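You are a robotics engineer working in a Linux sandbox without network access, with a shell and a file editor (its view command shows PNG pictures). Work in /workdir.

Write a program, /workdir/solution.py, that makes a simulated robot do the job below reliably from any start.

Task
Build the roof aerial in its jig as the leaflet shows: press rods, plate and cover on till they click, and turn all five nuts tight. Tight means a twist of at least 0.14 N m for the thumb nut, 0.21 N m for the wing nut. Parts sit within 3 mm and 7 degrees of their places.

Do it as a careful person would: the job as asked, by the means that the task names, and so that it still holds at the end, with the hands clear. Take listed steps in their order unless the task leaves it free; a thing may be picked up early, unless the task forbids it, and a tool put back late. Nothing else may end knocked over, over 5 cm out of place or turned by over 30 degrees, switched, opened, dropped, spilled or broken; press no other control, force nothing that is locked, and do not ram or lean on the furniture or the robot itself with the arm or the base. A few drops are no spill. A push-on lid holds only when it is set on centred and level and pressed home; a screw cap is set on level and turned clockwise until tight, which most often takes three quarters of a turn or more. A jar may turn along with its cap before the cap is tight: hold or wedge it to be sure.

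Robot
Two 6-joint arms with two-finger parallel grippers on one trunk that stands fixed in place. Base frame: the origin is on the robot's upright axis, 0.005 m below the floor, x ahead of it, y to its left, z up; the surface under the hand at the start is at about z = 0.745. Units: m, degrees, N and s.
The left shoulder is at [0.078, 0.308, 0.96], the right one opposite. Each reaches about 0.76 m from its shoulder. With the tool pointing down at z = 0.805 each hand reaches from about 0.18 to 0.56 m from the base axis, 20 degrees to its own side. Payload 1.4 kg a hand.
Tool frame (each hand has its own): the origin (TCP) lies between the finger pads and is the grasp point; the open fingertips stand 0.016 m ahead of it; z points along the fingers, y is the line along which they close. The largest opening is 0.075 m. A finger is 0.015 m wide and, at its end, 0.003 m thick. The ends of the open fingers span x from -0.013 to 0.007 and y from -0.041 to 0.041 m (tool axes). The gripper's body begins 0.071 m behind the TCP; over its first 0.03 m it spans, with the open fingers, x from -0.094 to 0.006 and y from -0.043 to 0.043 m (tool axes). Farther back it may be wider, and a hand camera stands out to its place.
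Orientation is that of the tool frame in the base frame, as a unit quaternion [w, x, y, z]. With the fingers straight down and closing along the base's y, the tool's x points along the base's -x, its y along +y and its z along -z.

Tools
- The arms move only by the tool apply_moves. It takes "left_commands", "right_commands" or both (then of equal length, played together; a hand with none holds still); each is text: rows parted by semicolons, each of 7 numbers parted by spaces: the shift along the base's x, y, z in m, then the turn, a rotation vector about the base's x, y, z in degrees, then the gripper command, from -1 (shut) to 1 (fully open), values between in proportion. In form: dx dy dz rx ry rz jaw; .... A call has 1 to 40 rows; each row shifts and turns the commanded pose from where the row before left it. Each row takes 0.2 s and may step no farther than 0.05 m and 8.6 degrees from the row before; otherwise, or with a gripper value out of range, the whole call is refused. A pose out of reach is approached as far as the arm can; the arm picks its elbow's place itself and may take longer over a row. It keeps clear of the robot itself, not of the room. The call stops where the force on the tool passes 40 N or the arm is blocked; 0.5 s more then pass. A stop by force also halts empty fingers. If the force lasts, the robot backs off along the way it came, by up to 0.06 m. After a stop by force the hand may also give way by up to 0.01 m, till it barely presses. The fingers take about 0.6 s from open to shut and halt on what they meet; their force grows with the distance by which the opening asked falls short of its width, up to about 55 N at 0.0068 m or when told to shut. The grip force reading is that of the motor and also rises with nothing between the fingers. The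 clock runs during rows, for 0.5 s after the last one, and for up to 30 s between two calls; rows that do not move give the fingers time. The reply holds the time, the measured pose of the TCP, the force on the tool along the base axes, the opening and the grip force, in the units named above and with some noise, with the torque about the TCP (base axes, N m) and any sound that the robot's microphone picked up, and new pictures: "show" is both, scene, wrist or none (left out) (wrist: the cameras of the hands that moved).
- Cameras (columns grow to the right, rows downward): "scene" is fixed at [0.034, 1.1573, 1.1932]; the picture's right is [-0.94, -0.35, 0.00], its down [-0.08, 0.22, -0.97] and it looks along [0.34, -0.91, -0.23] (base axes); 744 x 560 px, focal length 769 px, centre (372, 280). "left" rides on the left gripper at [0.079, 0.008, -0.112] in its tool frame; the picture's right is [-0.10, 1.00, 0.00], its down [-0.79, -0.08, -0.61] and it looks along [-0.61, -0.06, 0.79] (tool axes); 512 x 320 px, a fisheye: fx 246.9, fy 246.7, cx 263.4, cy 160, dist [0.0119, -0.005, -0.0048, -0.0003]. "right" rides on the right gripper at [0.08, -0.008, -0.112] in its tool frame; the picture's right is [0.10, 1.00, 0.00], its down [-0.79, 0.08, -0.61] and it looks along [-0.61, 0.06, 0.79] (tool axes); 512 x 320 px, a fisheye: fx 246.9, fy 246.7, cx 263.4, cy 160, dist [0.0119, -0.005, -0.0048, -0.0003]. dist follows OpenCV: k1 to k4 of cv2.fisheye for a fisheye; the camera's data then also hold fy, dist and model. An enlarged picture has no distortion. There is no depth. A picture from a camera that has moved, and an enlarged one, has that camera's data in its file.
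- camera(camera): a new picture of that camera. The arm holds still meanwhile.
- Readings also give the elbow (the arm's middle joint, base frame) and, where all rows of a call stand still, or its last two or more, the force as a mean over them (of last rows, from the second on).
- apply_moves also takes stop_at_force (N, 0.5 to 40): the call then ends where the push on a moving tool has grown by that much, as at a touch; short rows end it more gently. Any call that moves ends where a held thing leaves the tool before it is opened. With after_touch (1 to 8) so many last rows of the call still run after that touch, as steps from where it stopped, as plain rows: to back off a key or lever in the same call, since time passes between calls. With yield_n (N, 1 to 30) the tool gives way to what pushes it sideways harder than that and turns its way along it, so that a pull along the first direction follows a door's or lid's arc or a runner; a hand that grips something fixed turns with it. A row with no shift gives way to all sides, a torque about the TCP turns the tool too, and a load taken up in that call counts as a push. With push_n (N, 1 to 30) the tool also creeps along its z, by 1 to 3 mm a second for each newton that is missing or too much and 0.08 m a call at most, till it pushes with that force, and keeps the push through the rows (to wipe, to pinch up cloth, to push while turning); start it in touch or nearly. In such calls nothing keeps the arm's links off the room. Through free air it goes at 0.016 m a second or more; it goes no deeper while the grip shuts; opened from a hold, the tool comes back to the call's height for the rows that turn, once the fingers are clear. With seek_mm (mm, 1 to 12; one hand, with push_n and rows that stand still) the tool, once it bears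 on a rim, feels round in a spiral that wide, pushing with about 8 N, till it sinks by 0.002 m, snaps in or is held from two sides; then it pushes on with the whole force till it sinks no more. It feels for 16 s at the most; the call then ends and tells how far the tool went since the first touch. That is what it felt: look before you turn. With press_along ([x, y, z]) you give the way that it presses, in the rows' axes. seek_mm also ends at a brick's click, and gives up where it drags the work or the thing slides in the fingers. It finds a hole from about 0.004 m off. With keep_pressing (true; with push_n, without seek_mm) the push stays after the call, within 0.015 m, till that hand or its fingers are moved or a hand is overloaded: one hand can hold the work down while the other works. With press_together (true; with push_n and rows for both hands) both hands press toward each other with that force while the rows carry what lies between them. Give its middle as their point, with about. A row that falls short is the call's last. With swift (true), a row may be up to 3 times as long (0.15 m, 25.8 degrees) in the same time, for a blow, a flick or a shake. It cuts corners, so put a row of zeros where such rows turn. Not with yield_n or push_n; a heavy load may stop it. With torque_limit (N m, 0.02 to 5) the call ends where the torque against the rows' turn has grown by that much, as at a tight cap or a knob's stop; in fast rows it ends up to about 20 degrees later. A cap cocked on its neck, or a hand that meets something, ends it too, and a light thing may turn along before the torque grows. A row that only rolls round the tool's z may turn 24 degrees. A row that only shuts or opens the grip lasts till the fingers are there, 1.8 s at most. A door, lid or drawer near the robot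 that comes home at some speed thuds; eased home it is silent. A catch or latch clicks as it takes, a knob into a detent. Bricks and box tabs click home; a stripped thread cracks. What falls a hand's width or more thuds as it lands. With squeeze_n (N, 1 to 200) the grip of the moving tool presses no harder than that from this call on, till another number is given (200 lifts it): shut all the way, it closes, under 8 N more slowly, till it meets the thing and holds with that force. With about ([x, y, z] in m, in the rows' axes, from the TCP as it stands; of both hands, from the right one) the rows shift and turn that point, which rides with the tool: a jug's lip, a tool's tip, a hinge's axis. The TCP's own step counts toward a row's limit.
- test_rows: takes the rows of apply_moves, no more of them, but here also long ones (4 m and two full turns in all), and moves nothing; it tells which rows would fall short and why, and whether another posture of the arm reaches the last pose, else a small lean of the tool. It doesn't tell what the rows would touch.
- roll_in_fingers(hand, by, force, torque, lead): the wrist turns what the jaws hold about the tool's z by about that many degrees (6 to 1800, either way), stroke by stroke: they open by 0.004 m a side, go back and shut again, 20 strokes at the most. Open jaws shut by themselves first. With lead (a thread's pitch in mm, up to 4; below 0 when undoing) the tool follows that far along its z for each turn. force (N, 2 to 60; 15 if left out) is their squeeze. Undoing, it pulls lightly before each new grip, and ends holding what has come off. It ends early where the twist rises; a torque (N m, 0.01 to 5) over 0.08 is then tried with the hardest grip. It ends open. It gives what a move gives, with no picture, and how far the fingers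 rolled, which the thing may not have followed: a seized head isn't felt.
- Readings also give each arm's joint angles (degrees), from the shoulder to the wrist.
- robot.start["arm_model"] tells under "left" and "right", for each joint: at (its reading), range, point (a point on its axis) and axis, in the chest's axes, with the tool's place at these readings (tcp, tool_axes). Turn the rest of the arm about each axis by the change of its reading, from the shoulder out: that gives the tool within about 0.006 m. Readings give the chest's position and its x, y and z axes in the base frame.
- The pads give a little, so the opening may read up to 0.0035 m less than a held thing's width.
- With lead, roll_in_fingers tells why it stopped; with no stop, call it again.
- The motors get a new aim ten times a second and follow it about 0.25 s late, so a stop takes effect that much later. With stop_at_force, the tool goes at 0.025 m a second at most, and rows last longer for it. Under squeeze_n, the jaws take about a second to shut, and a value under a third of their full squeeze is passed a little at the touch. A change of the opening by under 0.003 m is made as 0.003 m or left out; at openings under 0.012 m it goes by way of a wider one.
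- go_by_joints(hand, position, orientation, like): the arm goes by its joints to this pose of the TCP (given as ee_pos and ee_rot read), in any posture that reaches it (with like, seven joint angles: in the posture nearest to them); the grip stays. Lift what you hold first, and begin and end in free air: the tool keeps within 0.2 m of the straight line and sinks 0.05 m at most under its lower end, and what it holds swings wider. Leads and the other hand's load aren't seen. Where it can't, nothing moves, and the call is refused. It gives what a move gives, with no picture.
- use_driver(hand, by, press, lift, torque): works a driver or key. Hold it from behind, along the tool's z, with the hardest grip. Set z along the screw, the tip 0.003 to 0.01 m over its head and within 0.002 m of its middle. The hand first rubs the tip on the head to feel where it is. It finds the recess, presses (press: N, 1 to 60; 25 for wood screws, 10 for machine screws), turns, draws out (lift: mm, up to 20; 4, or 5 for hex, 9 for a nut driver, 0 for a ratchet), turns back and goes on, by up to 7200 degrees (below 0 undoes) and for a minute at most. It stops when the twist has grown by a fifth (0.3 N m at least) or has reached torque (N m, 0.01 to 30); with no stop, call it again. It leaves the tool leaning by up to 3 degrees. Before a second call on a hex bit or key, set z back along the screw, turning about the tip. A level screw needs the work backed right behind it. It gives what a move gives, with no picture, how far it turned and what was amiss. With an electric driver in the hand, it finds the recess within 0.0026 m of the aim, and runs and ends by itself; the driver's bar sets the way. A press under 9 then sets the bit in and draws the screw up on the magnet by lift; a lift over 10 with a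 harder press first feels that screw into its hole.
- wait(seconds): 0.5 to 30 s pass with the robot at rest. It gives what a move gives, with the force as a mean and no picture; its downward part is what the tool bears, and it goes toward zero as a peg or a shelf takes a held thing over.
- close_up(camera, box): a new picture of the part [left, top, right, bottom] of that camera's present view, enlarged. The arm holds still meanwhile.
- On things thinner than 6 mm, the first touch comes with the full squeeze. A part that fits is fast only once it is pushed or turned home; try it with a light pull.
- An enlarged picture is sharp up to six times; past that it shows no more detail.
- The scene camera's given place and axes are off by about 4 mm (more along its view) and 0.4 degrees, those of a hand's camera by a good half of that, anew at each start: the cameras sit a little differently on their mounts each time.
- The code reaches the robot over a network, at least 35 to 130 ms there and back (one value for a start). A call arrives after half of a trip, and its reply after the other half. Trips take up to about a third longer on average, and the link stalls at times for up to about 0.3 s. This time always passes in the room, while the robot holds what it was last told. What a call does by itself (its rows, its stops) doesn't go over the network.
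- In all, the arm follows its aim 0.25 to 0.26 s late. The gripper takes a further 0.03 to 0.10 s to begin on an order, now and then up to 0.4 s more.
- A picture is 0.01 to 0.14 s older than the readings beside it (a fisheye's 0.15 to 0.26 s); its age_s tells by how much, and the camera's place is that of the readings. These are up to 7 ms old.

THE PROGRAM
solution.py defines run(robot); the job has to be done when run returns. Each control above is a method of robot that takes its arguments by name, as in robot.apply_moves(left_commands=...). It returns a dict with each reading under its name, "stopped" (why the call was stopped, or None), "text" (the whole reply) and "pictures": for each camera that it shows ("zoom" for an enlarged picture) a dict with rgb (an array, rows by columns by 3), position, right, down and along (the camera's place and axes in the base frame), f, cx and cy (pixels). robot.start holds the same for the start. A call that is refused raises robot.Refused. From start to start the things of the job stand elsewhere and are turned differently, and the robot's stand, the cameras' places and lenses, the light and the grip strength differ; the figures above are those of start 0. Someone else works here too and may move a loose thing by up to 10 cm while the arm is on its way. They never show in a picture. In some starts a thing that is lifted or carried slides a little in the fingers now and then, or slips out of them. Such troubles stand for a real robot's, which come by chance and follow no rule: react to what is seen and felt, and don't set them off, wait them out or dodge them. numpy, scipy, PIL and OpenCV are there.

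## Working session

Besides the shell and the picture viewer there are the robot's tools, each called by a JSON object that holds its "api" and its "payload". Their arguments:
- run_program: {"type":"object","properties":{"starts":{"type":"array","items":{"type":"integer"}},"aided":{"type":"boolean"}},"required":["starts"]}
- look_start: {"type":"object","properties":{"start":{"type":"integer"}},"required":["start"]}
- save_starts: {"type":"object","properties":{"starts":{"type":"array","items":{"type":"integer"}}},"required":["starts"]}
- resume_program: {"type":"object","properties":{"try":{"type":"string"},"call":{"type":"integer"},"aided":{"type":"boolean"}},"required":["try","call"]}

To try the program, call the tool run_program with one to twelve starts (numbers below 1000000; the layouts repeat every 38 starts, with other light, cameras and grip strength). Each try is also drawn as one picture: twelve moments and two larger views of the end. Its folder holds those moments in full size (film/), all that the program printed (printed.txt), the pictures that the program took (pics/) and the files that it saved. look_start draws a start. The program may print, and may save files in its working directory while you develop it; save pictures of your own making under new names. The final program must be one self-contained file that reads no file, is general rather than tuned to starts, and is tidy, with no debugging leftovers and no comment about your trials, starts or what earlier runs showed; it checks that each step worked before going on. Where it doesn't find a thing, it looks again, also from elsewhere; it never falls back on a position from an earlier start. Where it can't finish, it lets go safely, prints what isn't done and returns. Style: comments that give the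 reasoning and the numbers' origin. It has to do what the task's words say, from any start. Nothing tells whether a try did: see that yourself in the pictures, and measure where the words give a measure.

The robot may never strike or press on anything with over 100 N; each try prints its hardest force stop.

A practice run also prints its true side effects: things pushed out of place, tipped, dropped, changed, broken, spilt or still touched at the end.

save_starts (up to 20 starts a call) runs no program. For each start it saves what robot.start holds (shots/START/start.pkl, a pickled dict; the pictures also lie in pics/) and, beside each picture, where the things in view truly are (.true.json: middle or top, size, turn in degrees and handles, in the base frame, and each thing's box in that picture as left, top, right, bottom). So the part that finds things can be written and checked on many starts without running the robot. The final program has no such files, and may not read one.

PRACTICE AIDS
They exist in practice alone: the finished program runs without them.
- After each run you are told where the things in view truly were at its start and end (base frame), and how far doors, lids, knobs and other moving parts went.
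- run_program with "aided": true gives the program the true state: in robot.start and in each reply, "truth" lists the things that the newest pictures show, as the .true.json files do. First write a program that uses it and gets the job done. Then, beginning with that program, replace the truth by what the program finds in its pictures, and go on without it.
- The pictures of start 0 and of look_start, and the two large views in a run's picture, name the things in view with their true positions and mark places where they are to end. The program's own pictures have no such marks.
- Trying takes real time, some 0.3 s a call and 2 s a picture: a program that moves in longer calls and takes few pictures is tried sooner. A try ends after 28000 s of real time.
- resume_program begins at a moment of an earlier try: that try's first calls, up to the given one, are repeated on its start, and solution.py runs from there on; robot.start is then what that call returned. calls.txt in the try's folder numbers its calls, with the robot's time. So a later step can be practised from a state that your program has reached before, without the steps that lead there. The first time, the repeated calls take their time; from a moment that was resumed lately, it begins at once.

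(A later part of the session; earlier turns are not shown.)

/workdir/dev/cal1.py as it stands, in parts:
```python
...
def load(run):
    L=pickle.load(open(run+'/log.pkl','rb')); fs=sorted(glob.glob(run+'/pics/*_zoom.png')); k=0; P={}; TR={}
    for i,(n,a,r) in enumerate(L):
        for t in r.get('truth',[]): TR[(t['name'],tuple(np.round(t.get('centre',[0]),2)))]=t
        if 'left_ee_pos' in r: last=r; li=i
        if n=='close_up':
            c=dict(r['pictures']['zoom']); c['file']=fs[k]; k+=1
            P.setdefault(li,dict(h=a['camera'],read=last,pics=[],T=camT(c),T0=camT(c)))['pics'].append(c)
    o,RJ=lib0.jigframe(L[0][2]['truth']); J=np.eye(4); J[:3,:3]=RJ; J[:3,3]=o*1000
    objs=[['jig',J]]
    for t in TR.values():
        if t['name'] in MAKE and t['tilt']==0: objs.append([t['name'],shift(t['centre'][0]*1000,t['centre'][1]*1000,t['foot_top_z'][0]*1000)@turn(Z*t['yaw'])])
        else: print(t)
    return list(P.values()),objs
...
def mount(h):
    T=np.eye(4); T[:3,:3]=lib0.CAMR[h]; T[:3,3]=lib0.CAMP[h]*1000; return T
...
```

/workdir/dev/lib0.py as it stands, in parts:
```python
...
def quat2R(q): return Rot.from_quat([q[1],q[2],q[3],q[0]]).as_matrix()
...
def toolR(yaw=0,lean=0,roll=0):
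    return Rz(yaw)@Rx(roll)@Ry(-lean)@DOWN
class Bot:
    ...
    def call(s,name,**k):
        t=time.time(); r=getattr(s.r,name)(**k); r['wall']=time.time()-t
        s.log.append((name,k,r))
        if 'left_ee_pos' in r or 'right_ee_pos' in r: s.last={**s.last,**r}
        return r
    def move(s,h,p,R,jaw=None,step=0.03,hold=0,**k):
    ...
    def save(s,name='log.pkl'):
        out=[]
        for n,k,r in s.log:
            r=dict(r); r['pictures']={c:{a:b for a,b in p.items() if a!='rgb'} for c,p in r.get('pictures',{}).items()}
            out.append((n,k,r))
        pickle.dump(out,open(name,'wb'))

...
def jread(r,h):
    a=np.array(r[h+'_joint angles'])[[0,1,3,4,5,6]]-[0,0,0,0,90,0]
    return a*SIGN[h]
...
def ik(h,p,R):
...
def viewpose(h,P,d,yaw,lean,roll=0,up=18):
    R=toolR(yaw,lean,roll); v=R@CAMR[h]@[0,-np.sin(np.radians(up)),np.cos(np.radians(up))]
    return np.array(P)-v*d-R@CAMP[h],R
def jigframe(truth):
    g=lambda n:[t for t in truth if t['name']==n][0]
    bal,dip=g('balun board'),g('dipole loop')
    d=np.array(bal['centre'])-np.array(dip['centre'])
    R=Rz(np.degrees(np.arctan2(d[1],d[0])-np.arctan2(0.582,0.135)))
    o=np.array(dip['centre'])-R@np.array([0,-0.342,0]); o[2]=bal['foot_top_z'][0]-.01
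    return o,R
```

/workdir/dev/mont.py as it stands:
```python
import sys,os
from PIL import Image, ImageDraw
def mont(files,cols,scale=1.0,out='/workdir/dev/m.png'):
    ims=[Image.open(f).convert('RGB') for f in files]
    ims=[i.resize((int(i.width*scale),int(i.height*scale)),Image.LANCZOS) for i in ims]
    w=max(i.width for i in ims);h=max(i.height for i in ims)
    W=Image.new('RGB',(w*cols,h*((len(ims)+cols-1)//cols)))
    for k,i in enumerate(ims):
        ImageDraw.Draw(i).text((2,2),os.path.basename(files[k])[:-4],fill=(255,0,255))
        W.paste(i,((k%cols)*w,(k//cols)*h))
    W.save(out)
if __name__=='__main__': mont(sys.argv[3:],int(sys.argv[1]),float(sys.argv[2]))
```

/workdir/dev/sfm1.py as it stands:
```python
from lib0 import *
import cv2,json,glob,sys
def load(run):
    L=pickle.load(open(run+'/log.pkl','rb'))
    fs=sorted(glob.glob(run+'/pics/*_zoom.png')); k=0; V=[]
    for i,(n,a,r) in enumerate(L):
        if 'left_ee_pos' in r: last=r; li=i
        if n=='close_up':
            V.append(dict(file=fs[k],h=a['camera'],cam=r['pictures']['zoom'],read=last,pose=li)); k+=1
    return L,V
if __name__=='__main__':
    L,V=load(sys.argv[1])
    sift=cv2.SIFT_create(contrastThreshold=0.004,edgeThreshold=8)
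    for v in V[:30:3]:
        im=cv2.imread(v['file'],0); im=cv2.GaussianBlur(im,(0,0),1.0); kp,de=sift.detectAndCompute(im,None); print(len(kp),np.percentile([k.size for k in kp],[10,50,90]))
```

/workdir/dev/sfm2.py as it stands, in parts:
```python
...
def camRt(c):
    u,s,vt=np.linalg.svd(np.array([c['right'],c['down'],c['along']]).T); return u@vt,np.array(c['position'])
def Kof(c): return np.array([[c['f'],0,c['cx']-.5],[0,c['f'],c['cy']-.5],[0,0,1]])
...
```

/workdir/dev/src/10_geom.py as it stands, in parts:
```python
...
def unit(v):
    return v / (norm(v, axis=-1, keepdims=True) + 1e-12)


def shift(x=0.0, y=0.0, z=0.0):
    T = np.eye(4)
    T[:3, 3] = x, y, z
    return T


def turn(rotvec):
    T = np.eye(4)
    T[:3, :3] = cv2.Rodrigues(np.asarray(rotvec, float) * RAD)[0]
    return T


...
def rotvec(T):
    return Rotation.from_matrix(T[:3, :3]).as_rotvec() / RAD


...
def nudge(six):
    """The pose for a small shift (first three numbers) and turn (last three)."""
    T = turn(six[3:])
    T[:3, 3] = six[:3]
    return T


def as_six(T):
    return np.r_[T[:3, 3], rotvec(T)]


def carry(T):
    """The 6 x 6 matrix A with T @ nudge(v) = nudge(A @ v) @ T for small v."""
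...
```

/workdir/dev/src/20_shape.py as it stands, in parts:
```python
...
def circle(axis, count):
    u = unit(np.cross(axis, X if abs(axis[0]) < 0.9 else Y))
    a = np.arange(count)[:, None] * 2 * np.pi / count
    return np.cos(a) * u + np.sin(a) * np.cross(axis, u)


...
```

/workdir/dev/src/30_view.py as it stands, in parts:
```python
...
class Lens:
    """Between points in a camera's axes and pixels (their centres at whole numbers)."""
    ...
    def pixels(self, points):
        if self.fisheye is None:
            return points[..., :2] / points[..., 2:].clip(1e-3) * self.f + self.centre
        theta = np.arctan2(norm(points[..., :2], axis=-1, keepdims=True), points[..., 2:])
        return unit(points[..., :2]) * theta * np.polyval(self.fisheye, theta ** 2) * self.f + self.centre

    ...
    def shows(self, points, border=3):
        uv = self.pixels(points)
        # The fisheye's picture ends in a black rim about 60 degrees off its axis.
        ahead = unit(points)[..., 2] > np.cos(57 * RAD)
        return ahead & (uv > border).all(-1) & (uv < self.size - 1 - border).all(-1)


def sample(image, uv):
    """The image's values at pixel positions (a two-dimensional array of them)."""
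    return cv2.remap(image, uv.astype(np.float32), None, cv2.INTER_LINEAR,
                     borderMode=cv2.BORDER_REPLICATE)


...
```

```bash
cd /workdir/dev && cat > cal3.py <<'EOF'
from cal1 import *
from scipy.optimize import least_squares
def chain(h,q,geo=None):
    g=np.zeros((7,6)) if geo is None else geo
    T=shift(60,300 if h=='left' else -300,960); F=[]
    for i,(o,a) in enumerate([((0,0,0),Z),((20,0,0),Y),((0,0,264),Y),((-60,0,245),Y),((0,0,74),-X),((0,0,0),-Z)]):
        T=T@shift(*o)@nudge(g[i])@turn(a*q[i]); F.append((T,T[:3,:3]@a))
    return T@shift(44,0,166.3),F
def grav(F):
    m=[(1,1.3,(0,0,130)),(2,.9,(-50,0,120)),(3,.45,(0,0,55)),(4,.36,(0,0,0)),(5,.7,(0,0,70))]
    return np.array([sum(np.cross(at(F[k][0],c)-F[j][0][:3,3],[0,0,-9.8*w])@F[j][1] for k,w,c in m if k>=j) for j in range(6)])/1000
def readq(v):
    E=v['T0']@inv(mount(v['h'])); return lib0.ik(v['h'],E[:3,3]/1000,E[:3,:3])
if __name__=='__main__':
  for run in['../runs/004_start5','../runs/004_start10']:
    P,objs=pickle.load(open(run+'/cal2.pkl','rb'))
    for h in('left','right'):
        V=[v for v in P if v['h']==h and v['score']>.5 and np.linalg.eigvalsh(v['H'])[0]>2]
        for v in V: v['q']=readq(v); v['tau']=grav(chain(h,v['q'])[1])
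        print(run,h,len(V),'q-read',np.mean([v['q']-lib0.jread(v['read'],h) for v in V],0),np.std([v['q']-lib0.jread(v['read'],h) for v in V],0))
        for name,sd in dict(off=np.r_[[5]*6,[1e-4]*6,[5]*3,[1]*3,[1e-4]*6,[1e-6]*6],comp=np.r_[[5]*6,[1]*6,[5]*3,[1]*3,[1e-4]*6,[1e-6]*6],base=np.r_[[5]*6,[1]*6,[5]*3,[1]*3,[5]*3,[1]*3,[1e-6]*6],gain=np.r_[[5]*6,[1]*6,[5]*3,[1]*3,[5]*3,[1]*3,[.02]*6]).items():
            def err(x): return np.array([as_six(inv(shift(60,0,960)@nudge(x[18:24])@shift(-60,0,-960)@chain(h,v['q']*(1+x[24:30])+x[:6]+x[6:12]*v['tau'])[0]@mount(h)@nudge(x[12:18]))@v['T']) for v in V])
            Ls=[np.linalg.cholesky(np.linalg.inv(np.linalg.inv(v['H'])+np.diag([.2]*3+[.05]*3)**2)).T for v in V]
            s=least_squares(lambda x:np.r_[np.concatenate([L@e for L,e in zip(Ls,err(x*sd))]),x],np.zeros(30),loss='soft_l1'); x=s.x*sd
            e=err(x)@carry(mount(h)).T
            print(' ',name,'rms@tcp',np.sqrt((e**2).mean(0)),'off',x[:6],'comp',x[6:12],'cam',x[12:18],*(('base',x[18:24]) if name=='base' else (x[24:]*100,) if name=='gain' else ()))
EOF
time python3 cal3.py
```

```text
../runs/004_start5 left 22 q-read [ 0.03  0.06 -0.03  0.04 -0.11 -0.02] [0.04 0.06 0.07 0.07 0.04 0.04]
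  off rms@tcp [2.13 3.59 1.77 0.21 0.28 0.18] off [ 0.83  1.11 -1.09  2.15  0.12 -0.96] comp [ 0. -0.  0.  0. -0. -0.] cam [-0.54  0.43  1.35  0.46 -0.28 -0.1 ]
  comp rms@tcp [1.99 3.29 1.3  0.25 0.22 0.18] off [ 0.79  1.24 -3.35  2.55  0.06 -0.94] comp [ 0.   -0.02  0.39  0.53 -0.15 -0.  ] cam [-0.5  -0.34  2.68  0.4  -0.25 -0.08]
  base rms@tcp [1.76 0.62 0.5  0.09 0.13 0.19] off [ 1.22 -0.65  0.73  2.28 -0.39 -0.29] comp [ 0.    0.06 -0.03  0.96  0.68  0.  ] cam [ 0.12 -1.62  0.9   0.17 -0.04 -0.03] base [ 5.71 -0.51 -1.76  0.09 -0.5  -1.1 ]
  gain rms@tcp [1.73 0.62 0.53 0.08 0.13 0.18] off [ 1.08 -0.84  0.36  2.38 -0.35 -0.29] comp [ 0.    0.1  -0.04  0.91  0.16 -0.  ] cam [-0.05 -1.28  0.65  0.16 -0.06 -0.03] [-0.31 -0.47  0.2   0.09 -0.47  0.02]
../runs/004_start5 right 18 q-read [ 0.01  0.07 -0.03  0.06 -0.08 -0.03] [0.04 0.04 0.06 0.07 0.05 0.04]
  off rms@tcp [2.26 3.48 2.05 0.23 0.3  0.21] off [ 0.09  0.89 -1.42  2.44  0.07 -1.44] comp [-0. -0.  0.  0. -0.  0.] cam [-0.12 -3.93  4.62  0.1  -0.19 -0.06]
  comp rms@tcp [1.81 3.26 1.35 0.31 0.28 0.21] off [ 0.12  1.75 -3.89  2.46 -0.18 -1.47] comp [-0.   -0.08  0.41  0.56 -1.12 -0.  ] cam [-0.62 -4.17  4.14  0.28 -0.02  0.12]
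  base rms@tcp [0.68 0.73 0.57 0.12 0.13 0.13] off [-0.9  -0.24  1.35  1.89 -0.39 -1.53] comp [ 0.    0.07 -0.17  1.19  1.85 -0.  ] cam [ 0.1  -3.98 -0.4  -0.   -0.09  0.  ] base [ 5.71 -0.83 -0.17  0.41 -0.79  1.13]
  gain rms@tcp [0.55 0.77 0.48 0.12 0.1  0.14] off [-0.9  -0.47  1.48  2.74 -0.38 -1.53] comp [ 0.    0.11 -0.1   0.73  0.39  0.  ] cam [ 0.18 -3.56 -0.61  0.01 -0.07  0.01] [-0.02 -1.14 -0.52 -1.03 -1.09 -0.01]
../runs/004_start10 left 29 q-read [-0.03  0.01 -0.02  0.01 -0.06 -0.07] [0.04 0.04 0.05 0.05 0.03 0.04]
  off rms@tcp [1.14 2.37 1.15 0.29 0.24 0.18] off [-0.63  0.63 -0.79  1.39  2.11 -3.  ] comp [ 0. -0.  0.  0.  0. -0.] cam [-1.54  0.37  4.94  0.11 -0.1   0.23]
  comp rms@tcp [1.13 2.32 0.92 0.24 0.23 0.18] off [-0.63  0.61 -2.06  1.65  1.98 -2.99] comp [ 0.   -0.01  0.19  0.48  0.47  0.  ] cam [-1.53 -1.24  6.13  0.02  0.    0.31]
  base rms@tcp [0.51 0.97 0.38 0.13 0.11 0.16] off [ 0.03 -0.38  0.58  1.15  1.99 -3.13] comp [ 0.    0.06 -0.04  0.61  0.97  0.  ] cam [ 0.18  0.21  2.77  0.11 -0.11  0.03] base [ 2.78 -4.41 -3.    0.06 -0.62 -0.59]
  gain rms@tcp [0.52 0.96 0.36 0.11 0.11 0.16] off [-0.04 -0.67  0.53  1.82  1.97 -3.13] comp [ 0.    0.13 -0.06  0.35  0.14 -0.  ] cam [ 0.12  0.26  2.88  0.11 -0.11  0.04] [-0.1  -1.02 -0.14 -0.65 -0.69 -0.  ]
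../runs/004_start10 right 22 q-read [-0.04  0.03 -0.02  0.03 -0.05 -0.1 ] [0.04 0.07 0.08 0.08 0.05 0.05]
  off rms@tcp [0.97 1.24 1.11 0.31 0.24 0.18] off [-0.08 -0.53  1.62 -2.29  0.71  0.75] comp [-0.  0.  0.  0.  0. -0.] cam [ 0.74  0.52 -4.3   0.02 -0.12 -0.21]
  comp rms@tcp [0.88 1.26 0.82 0.35 0.23 0.18] off [-0.07 -1.33  1.67 -1.83  0.64  0.75] comp [ 0.    0.08 -0.07  0.53  1.03  0.  ] cam [ 0.56 -0.94 -2.42  0.01 -0.05 -0.13]
  base rms@tcp [0.6  0.53 0.46 0.14 0.14 0.16] off [ 0.13  0.11  0.58 -1.34  0.79  0.93] comp [-0.    0.05 -0.05  0.86  1.74  0.  ] cam [-0.21 -0.77 -1.03  0.16 -0.   -0.02] base [-1.69  1.14 -3.03 -0.16 -1.01 -0.36]
  gain rms@tcp [0.57 0.55 0.47 0.13 0.14 0.15] off [ 0.11  0.27  1.07 -1.45  0.8   0.95] comp [-0.    0.02 -0.08  0.89  0.12 -0.  ] cam [-0.27 -0.46 -1.47  0.21  0.   -0.01] [ 0.02  0.2  -0.25 -0.08 -1.15 -0.16]
real	0m41.642s
user	0m41.489s
sys	0m0.051s
```

```bash
cd /workdir/dev && cat > cal4.py <<'EOF'
from cal3 import *
for run in['../runs/004_start5','../runs/004_start10']:
    P,objs=pickle.load(open(run+'/cal2.pkl','rb'))
    for h in('left','right'):
        V=[v for v in P if v['h']==h]
        for v in V: v['q']=readq(v); v['tau']=grav(chain(h,v['q'])[1])
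        for a,v in zip(V,V[1:]):
            # direction of the last bit of travel
            E0,E1=a['T0']@inv(mount(h)),v['T0']@inv(mount(h)); w=rotvec(E1@inv(E0)); s=np.zeros(6); qp=a['q']
            for t in np.linspace(0,1,40):
                q=lib0.ik(h,(E0[:3,3]*(1-t)+E1[:3,3]*t)/1000,(turn(w*t)@E0)[:3,:3])
                if q is not None: s=np.clip(s+(q-qp)/.7,-1,1); qp=q
            v['s']=s
        V=[v for v in V[1:] if v['score']>.5 and np.linalg.eigvalsh(v['H'])[0]>4]
        sd=np.r_[[5]*6,[1]*6,[5]*3,[1]*3,[5]*3,[1]*3,[.2]*6,.3,.3]
        def err(x): return np.array([as_six(inv(shift(60,0,960)@nudge(x[18:24])@shift(-60,0,-960)@chain(h,v['q']+x[24:30]*v['s']+x[:6]+x[6:12]*v['tau']+np.r_[0,0,0,0,x[30]*np.tanh(v['tau'][4]/.03),0])[0]@mount(h)@nudge(x[12:18]))@v['T']) for v in V])
        Ls=[np.linalg.cholesky(np.linalg.inv(np.linalg.inv(v['H'])+np.diag([.2]*3+[.03]*3)**2)).T for v in V]
        s=least_squares(lambda x:np.r_[np.concatenate([L@e for L,e in zip(Ls,err(x*sd))]),x],np.zeros(len(sd)),loss='soft_l1'); x=s.x*sd
        e=err(x)@carry(mount(h)).T
        print(h,len(V),'mad@tcp',1.48*np.median(abs(e),0),'off',x[:6],'comp',x[7:11],'\n   cam',x[12:18],'base',x[18:24],'lash',x[24:31])
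print(np.c_[e,[v['s'][[0,4,5]] for v in V],[v['tau'][3:5] for v in V]])
EOF
time python3 cal4.py
```

```text
left 12 mad@tcp [0.24 0.22 0.33 0.06 0.07 0.02] off [ 1.26 -0.63  0.14  2.51 -0.32 -0.34] comp [0.07 0.05 0.68 1.15] 
   cam [ 0.33 -0.71 -0.33  0.04 -0.1  -0.1 ] base [ 5.84 -0.75 -3.62  0.11 -0.5  -1.11] lash [-0.16 -0.05  0.04 -0.02 -0.06 -0.05  0.03]
right 6 mad@tcp [0.27 0.29 0.09 0.06 0.05 0.03] off [-0.95  0.07 -1.08  1.94 -0.38 -1.49] comp [0.05 0.24 0.85 0.73] 
   cam [ 0.13 -2.5  -1.12  0.54 -0.16 -0.06] base [ 4.98  0.18 -2.35  0.34 -0.83  0.97] lash [-0.13 -0.03 -0.01 -0.13  0.06 -0.1  -0.17]
left 21 mad@tcp [0.29 0.13 0.2  0.05 0.06 0.02] off [ 0.13 -0.19  0.55  1.16  2.02 -3.18] comp [ 0.06 -0.04  0.43  0.67] 
   cam [ 0.26  0.96  1.57  0.12 -0.13  0.02] base [ 2.89 -4.85 -3.52  0.   -0.72 -0.61] lash [-0.17 -0.05 -0.02 -0.02 -0.04 -0.05  0.06]
right 11 mad@tcp [0.08 0.29 0.2  0.02 0.05 0.03] off [ 0.3   0.17  1.09 -2.22  0.74  0.83] comp [0.06 0.01 0.63 0.9 ] 
   cam [-0.25  0.09 -0.72  0.26  0.02  0.  ] base [-1.66  0.29  0.25 -0.1  -1.1  -0.33] lash [-0.16 -0.11 -0.1  -0.02 -0.08 -0.05  0.03]
[[-0.04  0.25 -0.07  0.08 -0.03  0.07  1.   -1.    1.    0.56  0.09]
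 [-0.03  0.24 -0.2  -0.    0.05 -0.03  1.    1.    1.    0.14 -0.06]
 [-0.03  0.2   0.38  0.11 -0.03  0.05  1.   -1.   -0.57 -0.19  0.15]
 [-0.78 -0.22  0.47 -0.02  0.12 -0.01  1.   -1.   -1.    0.49  0.  ]
 [ 0.01  0.11  0.15  0.01 -0.03  0.    1.   -1.   -1.   -0.04  0.18]
 [ 0.24 -0.08 -0.05 -0.03 -0.14  0.02  1.   -1.   -1.   -0.16  0.11]
 [ 0.06  0.13 -0.14  0.07  0.11 -0.05 -1.    1.   -1.    0.31  0.01]
 [-0.52  0.45  0.1   0.05  0.17 -0.01 -1.    1.    1.    0.47 -0.08]
 [-0.05 -0.35 -0.04 -0.01  0.   -0.   -1.   -1.   -1.   -0.04  0.16]
 [ 0.48 -0.18 -0.5  -0.    0.02 -0.    1.    1.    1.    0.53 -0.19]
 [ 0.06 -0.15  0.09 -0.01 -0.03  0.05 -1.   -1.   -1.    0.44  0.11]]
real	0m10.375s
user	0m10.349s
sys	0m0.084s
```

```bash
cd /workdir && cat > solution.py <<'EOF'
import sys; sys.path.insert(0,'/workdir/dev')
from lib0 import *
def run(robot):
    sys.stdout=open('out.txt','w',buffering=1)
    b=Bot(robot); o,RJ=jigframe(robot.start['truth'])
    c=robot.start['pictures']['scene']
    def sz(P,w):
        d=np.array(P)-c['position']; z=d@c['along']; u=c['cx']+c['f']*(d@c['right'])/z; v=c['cy']+c['f']*(d@c['down'])/z
        s=max(w*c['f']/z,110)
        r=b.call('close_up',camera='scene',box=[int(u-s/2),max(0,int(v-s*.375)),int(u+s/2),int(v+s*.375)])
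    b.move('right',[0.22,-0.45,1.02],toolR(-40,0))
    P=np.array([0.33,0.3,0.96]); d=P-c['position']; az=np.degrees(np.arctan2(d[1],d[0])); el=np.degrees(np.arctan2(-d[2],np.hypot(d[0],d[1])))
    for R in(toolR(az+90,0,el),toolR(az,-el,0)):
        for jaw in(1,-1):
            b.move('left',P,R,jaw=jaw,hold=3)
            sz(P+R@[-.02,0,-.1],.42); sz(P+R@[-.03,0,-.03],.16)
            b.call('close_up',camera='left',box=[150,90,380,290] if jaw>0 else [215,95,300,180])
    b.move('left',[0.26,0.47,0.98],toolR(20,0),jaw=1)
    for x,y in[(-.1,-.1),(-.1,-.2),(.08,-.1),(-.1,0)]:
        P=o+RJ@[x,y,0]; p,R=viewpose('right',P,.25,0,0); b.move('right',p,R)
        for u in(120,200,280):
            for v in(0,70):
                r=b.call('close_up',camera='right',box=[u,v,u+100,v+100])
                for t in r['truth']:
                    if 'wing' in t['name'] or 'boom' in t['name']: print(len(b.log)-1,t)
    b.save()
EOF
```

```text
(no output)
```

{"api": "run_program", "payload": {"starts": [16], "aided": true}}

```text
start 16: the program ran to its end; ended at 26 s after 46 calls; force stops 0; side effects: none; picture: runs/006_start16/film.png
truly, at the start (base frame, m): dipole loop middle [0.443, -0.373, 0.77], turned -84.0 degrees; balun board middle [0.516, 0.22, 0.771], turned 6.0 degrees; reflector grid middle [0.451, -0.452, 0.812], turned 96.0 degrees; nylon washer middle [0.343, -0.196, 0.766], turned -84.0 degrees; mast saddle middle [0.509, -0.239, 0.761], turned -84.0 degrees; mast strap middle [0.57, -0.232, 0.773], turned -84.0 degrees; short director rod middle [0.279, 0.372, 0.767], turned -84.0 degrees; short director rod middle [0.577, 0.294, 0.762], turned -17.0 degrees; medium director rod middle [0.287, 0.296, 0.767], turned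 -84.0 degrees; medium director rod middle [0.452, 0.352, 0.767], turned -84.0 degrees; medium director rod middle [0.275, 0.41, 0.767], turned -84.0 degrees; long director rod middle [0.283, 0.334, 0.767], turned -84.0 degrees; long director rod middle [0.448, 0.39, 0.767], turned -84.0 degrees; terminal plate middle [0.274, 0.168, 0.771], turned -48.0 degrees; thumb nut middle [0.337, 0.008, 0.762], turned -32.0 degrees; thumb nut middle [0.462, 0.038, 0.762], turned -42.0 degrees
truly, at the end (base frame, m): dipole loop middle [0.443, -0.373, 0.77], turned -84.0 degrees; balun board middle [0.516, 0.22, 0.771], turned 6.0 degrees; reflector grid middle [0.451, -0.452, 0.812], turned 96.0 degrees; nylon washer middle [0.343, -0.196, 0.766], turned -84.0 degrees; mast saddle middle [0.509, -0.239, 0.761], turned -84.0 degrees; mast strap middle [0.57, -0.232, 0.773], turned -84.0 degrees; short director rod middle [0.279, 0.372, 0.767], turned -84.0 degrees; short director rod middle [0.577, 0.294, 0.762], turned -17.0 degrees; medium director rod middle [0.287, 0.296, 0.767], turned -84.0 degrees; medium director rod middle [0.452, 0.352, 0.767], turned -84.0 degrees; medium director rod middle [0.275, 0.41, 0.767], turned -84.0 degrees; long director rod middle [0.283, 0.334, 0.767], turned -84.0 degrees; long director rod middle [0.448, 0.39, 0.767], turned -84.0 degrees; terminal plate middle [0.274, 0.168, 0.771], turned -48.0 degrees; thumb nut middle [0.337, 0.008, 0.762], turned -32.0 degrees; thumb nut middle [0.462, 0.038, 0.762], turned -42.0 degrees
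```

```bash
cd /workdir/dev && grep -E "name" ../runs/006_start16/out.txt | sort -k2 -u| cut -c1-220; cat > t3.py <<'EOF'
from sfm2 import *
L,V=load('../runs/006_start16')
print(set(t['name'] for l in L for t in l[2].get('truth',[])))
def rect(v,ax,ur,vr,s,off=0):
    p=np.array(v['read']['left_ee_pos']); Rt=quat2R(v['read']['left_ee_rot']); R,t=camRt(v['cam'])
    a=Rt[:,ax]; b=Rt[:,2]; o=p+(a*ur[0]+b*vr[0]+Rt[:,1-ax]*off)/1000
    H=Kof(v['cam'])@R.T@np.c_[a/s/1000,b/s/1000,o-t]
    im=cv2.warpPerspective(cv2.imread(v['file']),H,(int((ur[1]-ur[0])*s),int((vr[1]-vr[0])*s)),flags=cv2.WARP_INVERSE_MAP|cv2.INTER_CUBIC)
    im=(255*(im/255)**.6).astype(np.uint8); g=10 if s>3 else 20
    for u in range(ur[0],ur[1],g):
        cv2.putText(im,str(u),(int((u-ur[0])*s),10),0,.35,(0,0,255))
        for w in range(vr[0],vr[1],g): cv2.circle(im,(int((u-ur[0])*s),int((w-vr[0])*s)),1,(0,0,255),-1); cv2.putText(im,str(w),(0,int((w-vr[0])*s)),0,.35,(0,0,255))
    return im
r1=np.hstack([rect(V[0],0,(-160,140),(-260,40),2),rect(V[6],1,(-160,140),(-260,40),2,-44),rect(V[9],1,(-160,140),(-260,40),2,-44)])
r2=np.hstack([rect(V[4],0,(-100,20),(-90,30),5),rect(V[7],1,(-60,60),(-90,30),5),rect(V[10],1,(-60,60),(-90,30),5)])
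cv2.imwrite('a.png',np.vstack([r1,r2]))
import mont; mont.mont([V[2]['file'],V[5]['file']]+[V[i]['file'] for i in range(12,len(V)) if any('wing' in t['name'] for t in [l for l in L if l[0]=='close_up'][i][2]['truth'])][:6],4,.9)
EOF
python3 t3.py
```

```text
{'terminal plate', 'long director rod', 'medium director rod', 'mast saddle', 'balun board', 'thumb nut', 'mast strap', 'short director rod', 'reflector grid', 'nylon washer', 'dipole loop'}
```

View /workdir/dev/a.png

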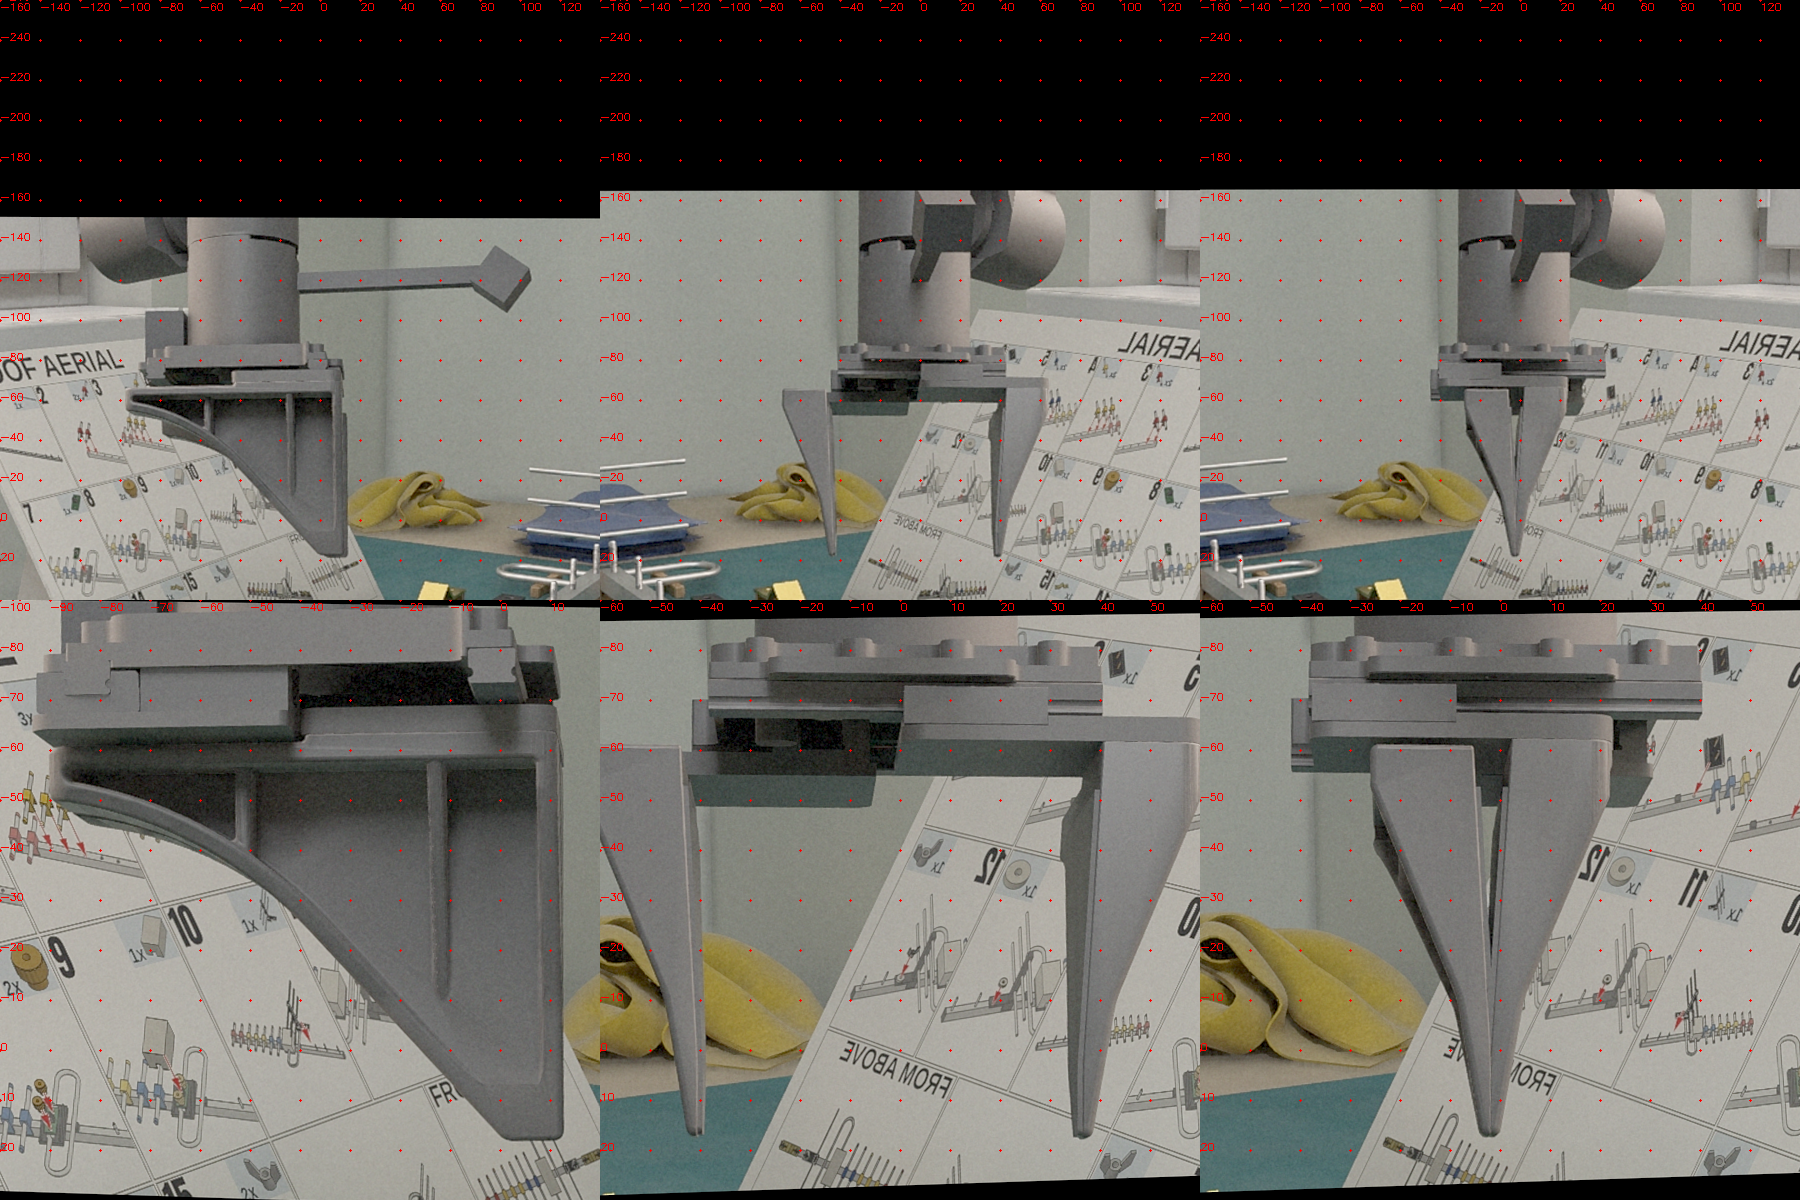

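View /workdir/dev/m.png

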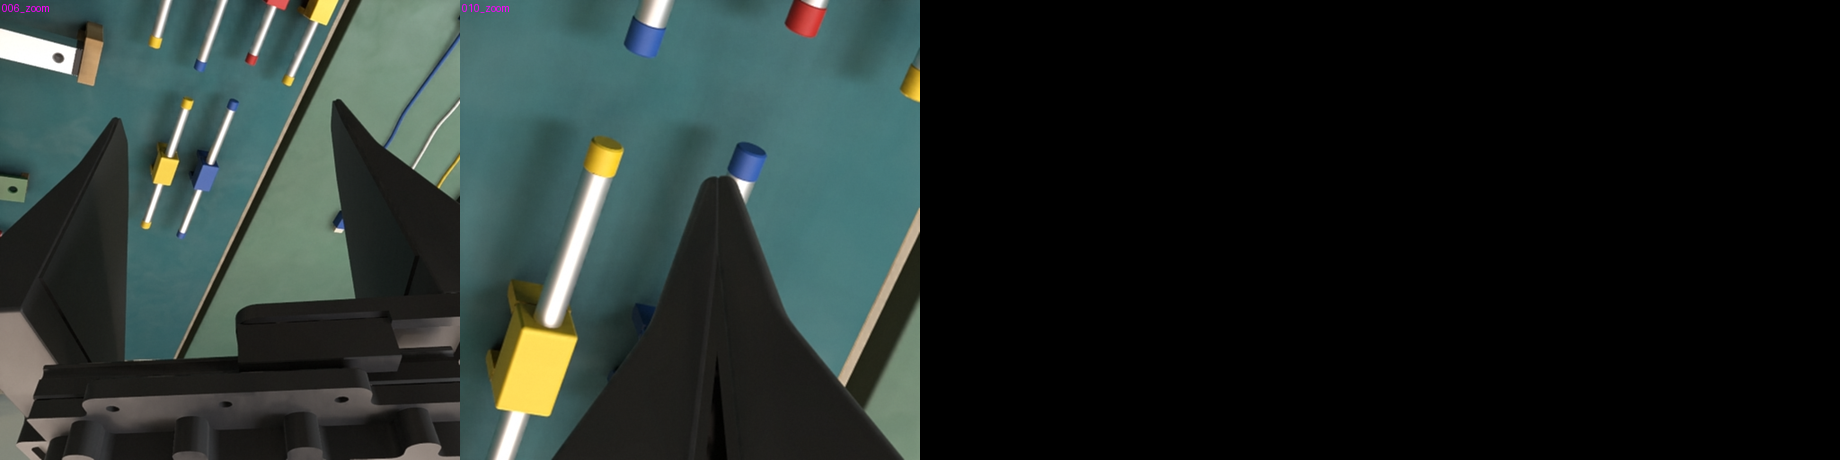

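```bash
cd /workdir && python3 dev/mont.py 8 0.45 $(ls runs/006_start16/pics/*zoom.png | tail -n 24)
```

```text
(no output)
```

View /workdir/dev/m.png

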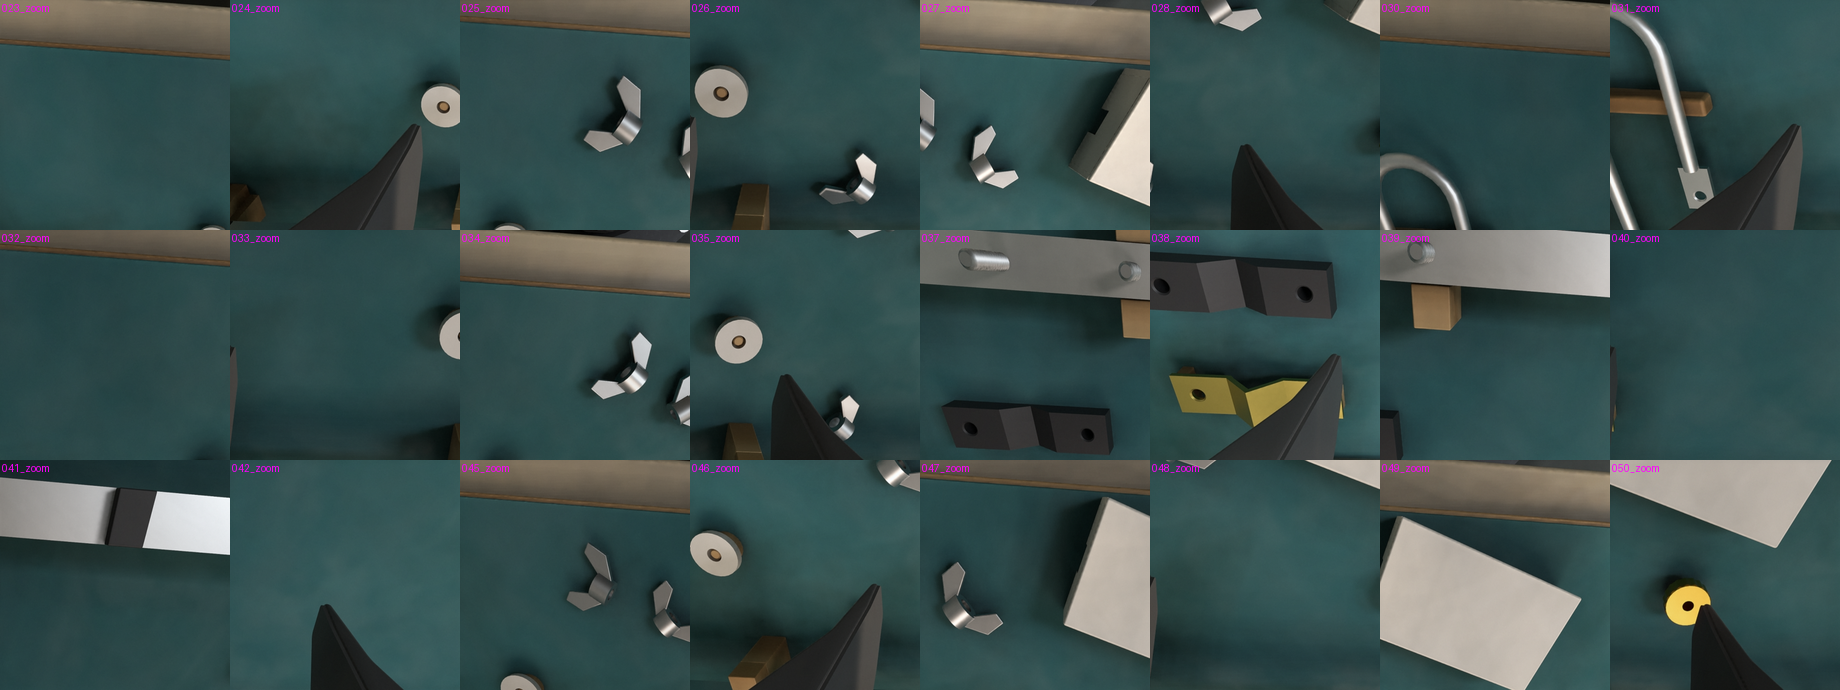

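```bash
cd /workdir/dev && cat > t4.py <<'EOF'
from cal1 import *
def ortho(pic,C,c,z,half,s):
    g=np.arange(-half,half,1/s); xx,yy=np.meshgrid(g,-g); P=np.stack([xx+c[0],yy+c[1],xx*0+z],-1)
    return sample(pic.rgb,pic.pixels(at(inv(C),P)))[...,::-1].astype(np.uint8).copy()
if __name__=='__main__':
  rows=[]
  for run in['../runs/004_start5','../runs/004_start10']:
    P,objs=pickle.load(open(run+'/cal2.pkl','rb')); J=objs[0][1]
    xx,yy=np.meshgrid(np.arange(330,-270,-.7),np.arange(600,-560,-.7),indexing='ij'); G=np.stack([xx,yy,xx*0],-1); best=np.zeros(xx.shape); out=np.zeros((*xx.shape,3),np.uint8)
    for v in P:
        if v['score']<.5: continue
        C=inv(J)@v['T']; Q=at(inv(C),G); st=unit(C[:3,3]-G)[...,2]
        for c in v['pics']:
            pic=Lens({**c,'rgb':np.zeros((512,512))}); uv=pic.pixels(Q); sc=st*pic.shows(Q)*(uv[...,1]<380); k=sc>best; best[k]=sc[k]; out[k]=sample(cv2.imread(c['file']),uv)[k]
    for y in range(600,-560,-50):
        cv2.putText(out,str(y),(int((600-y)/.7),12),0,.4,(255,255,255))
        for x in range(300,-270,-50): cv2.circle(out,(int((600-y)/.7),int((330-x)/.7)),1,(255,0,255),-1); cv2.putText(out,str(x),(0,int((330-x)/.7)),0,.4,(255,255,255))
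    rows.append(out)
  cv2.imwrite('a.png',np.vstack(rows))
  d='../runs/006_start16/pics/'
  cv2.imwrite('m.png',np.hstack([cv2.resize(cv2.imread(d+'%03d_zoom.png'%n)[y-110:y+110,x-110:x+110],None,fx=2,fy=2,interpolation=cv2.INTER_CUBIC) for n,x,y in[(25,340,250),(27,160,350),(34,360,310),(47,115,310)]]))
EOF
python3 t4.py
```

```text
(no output)
```

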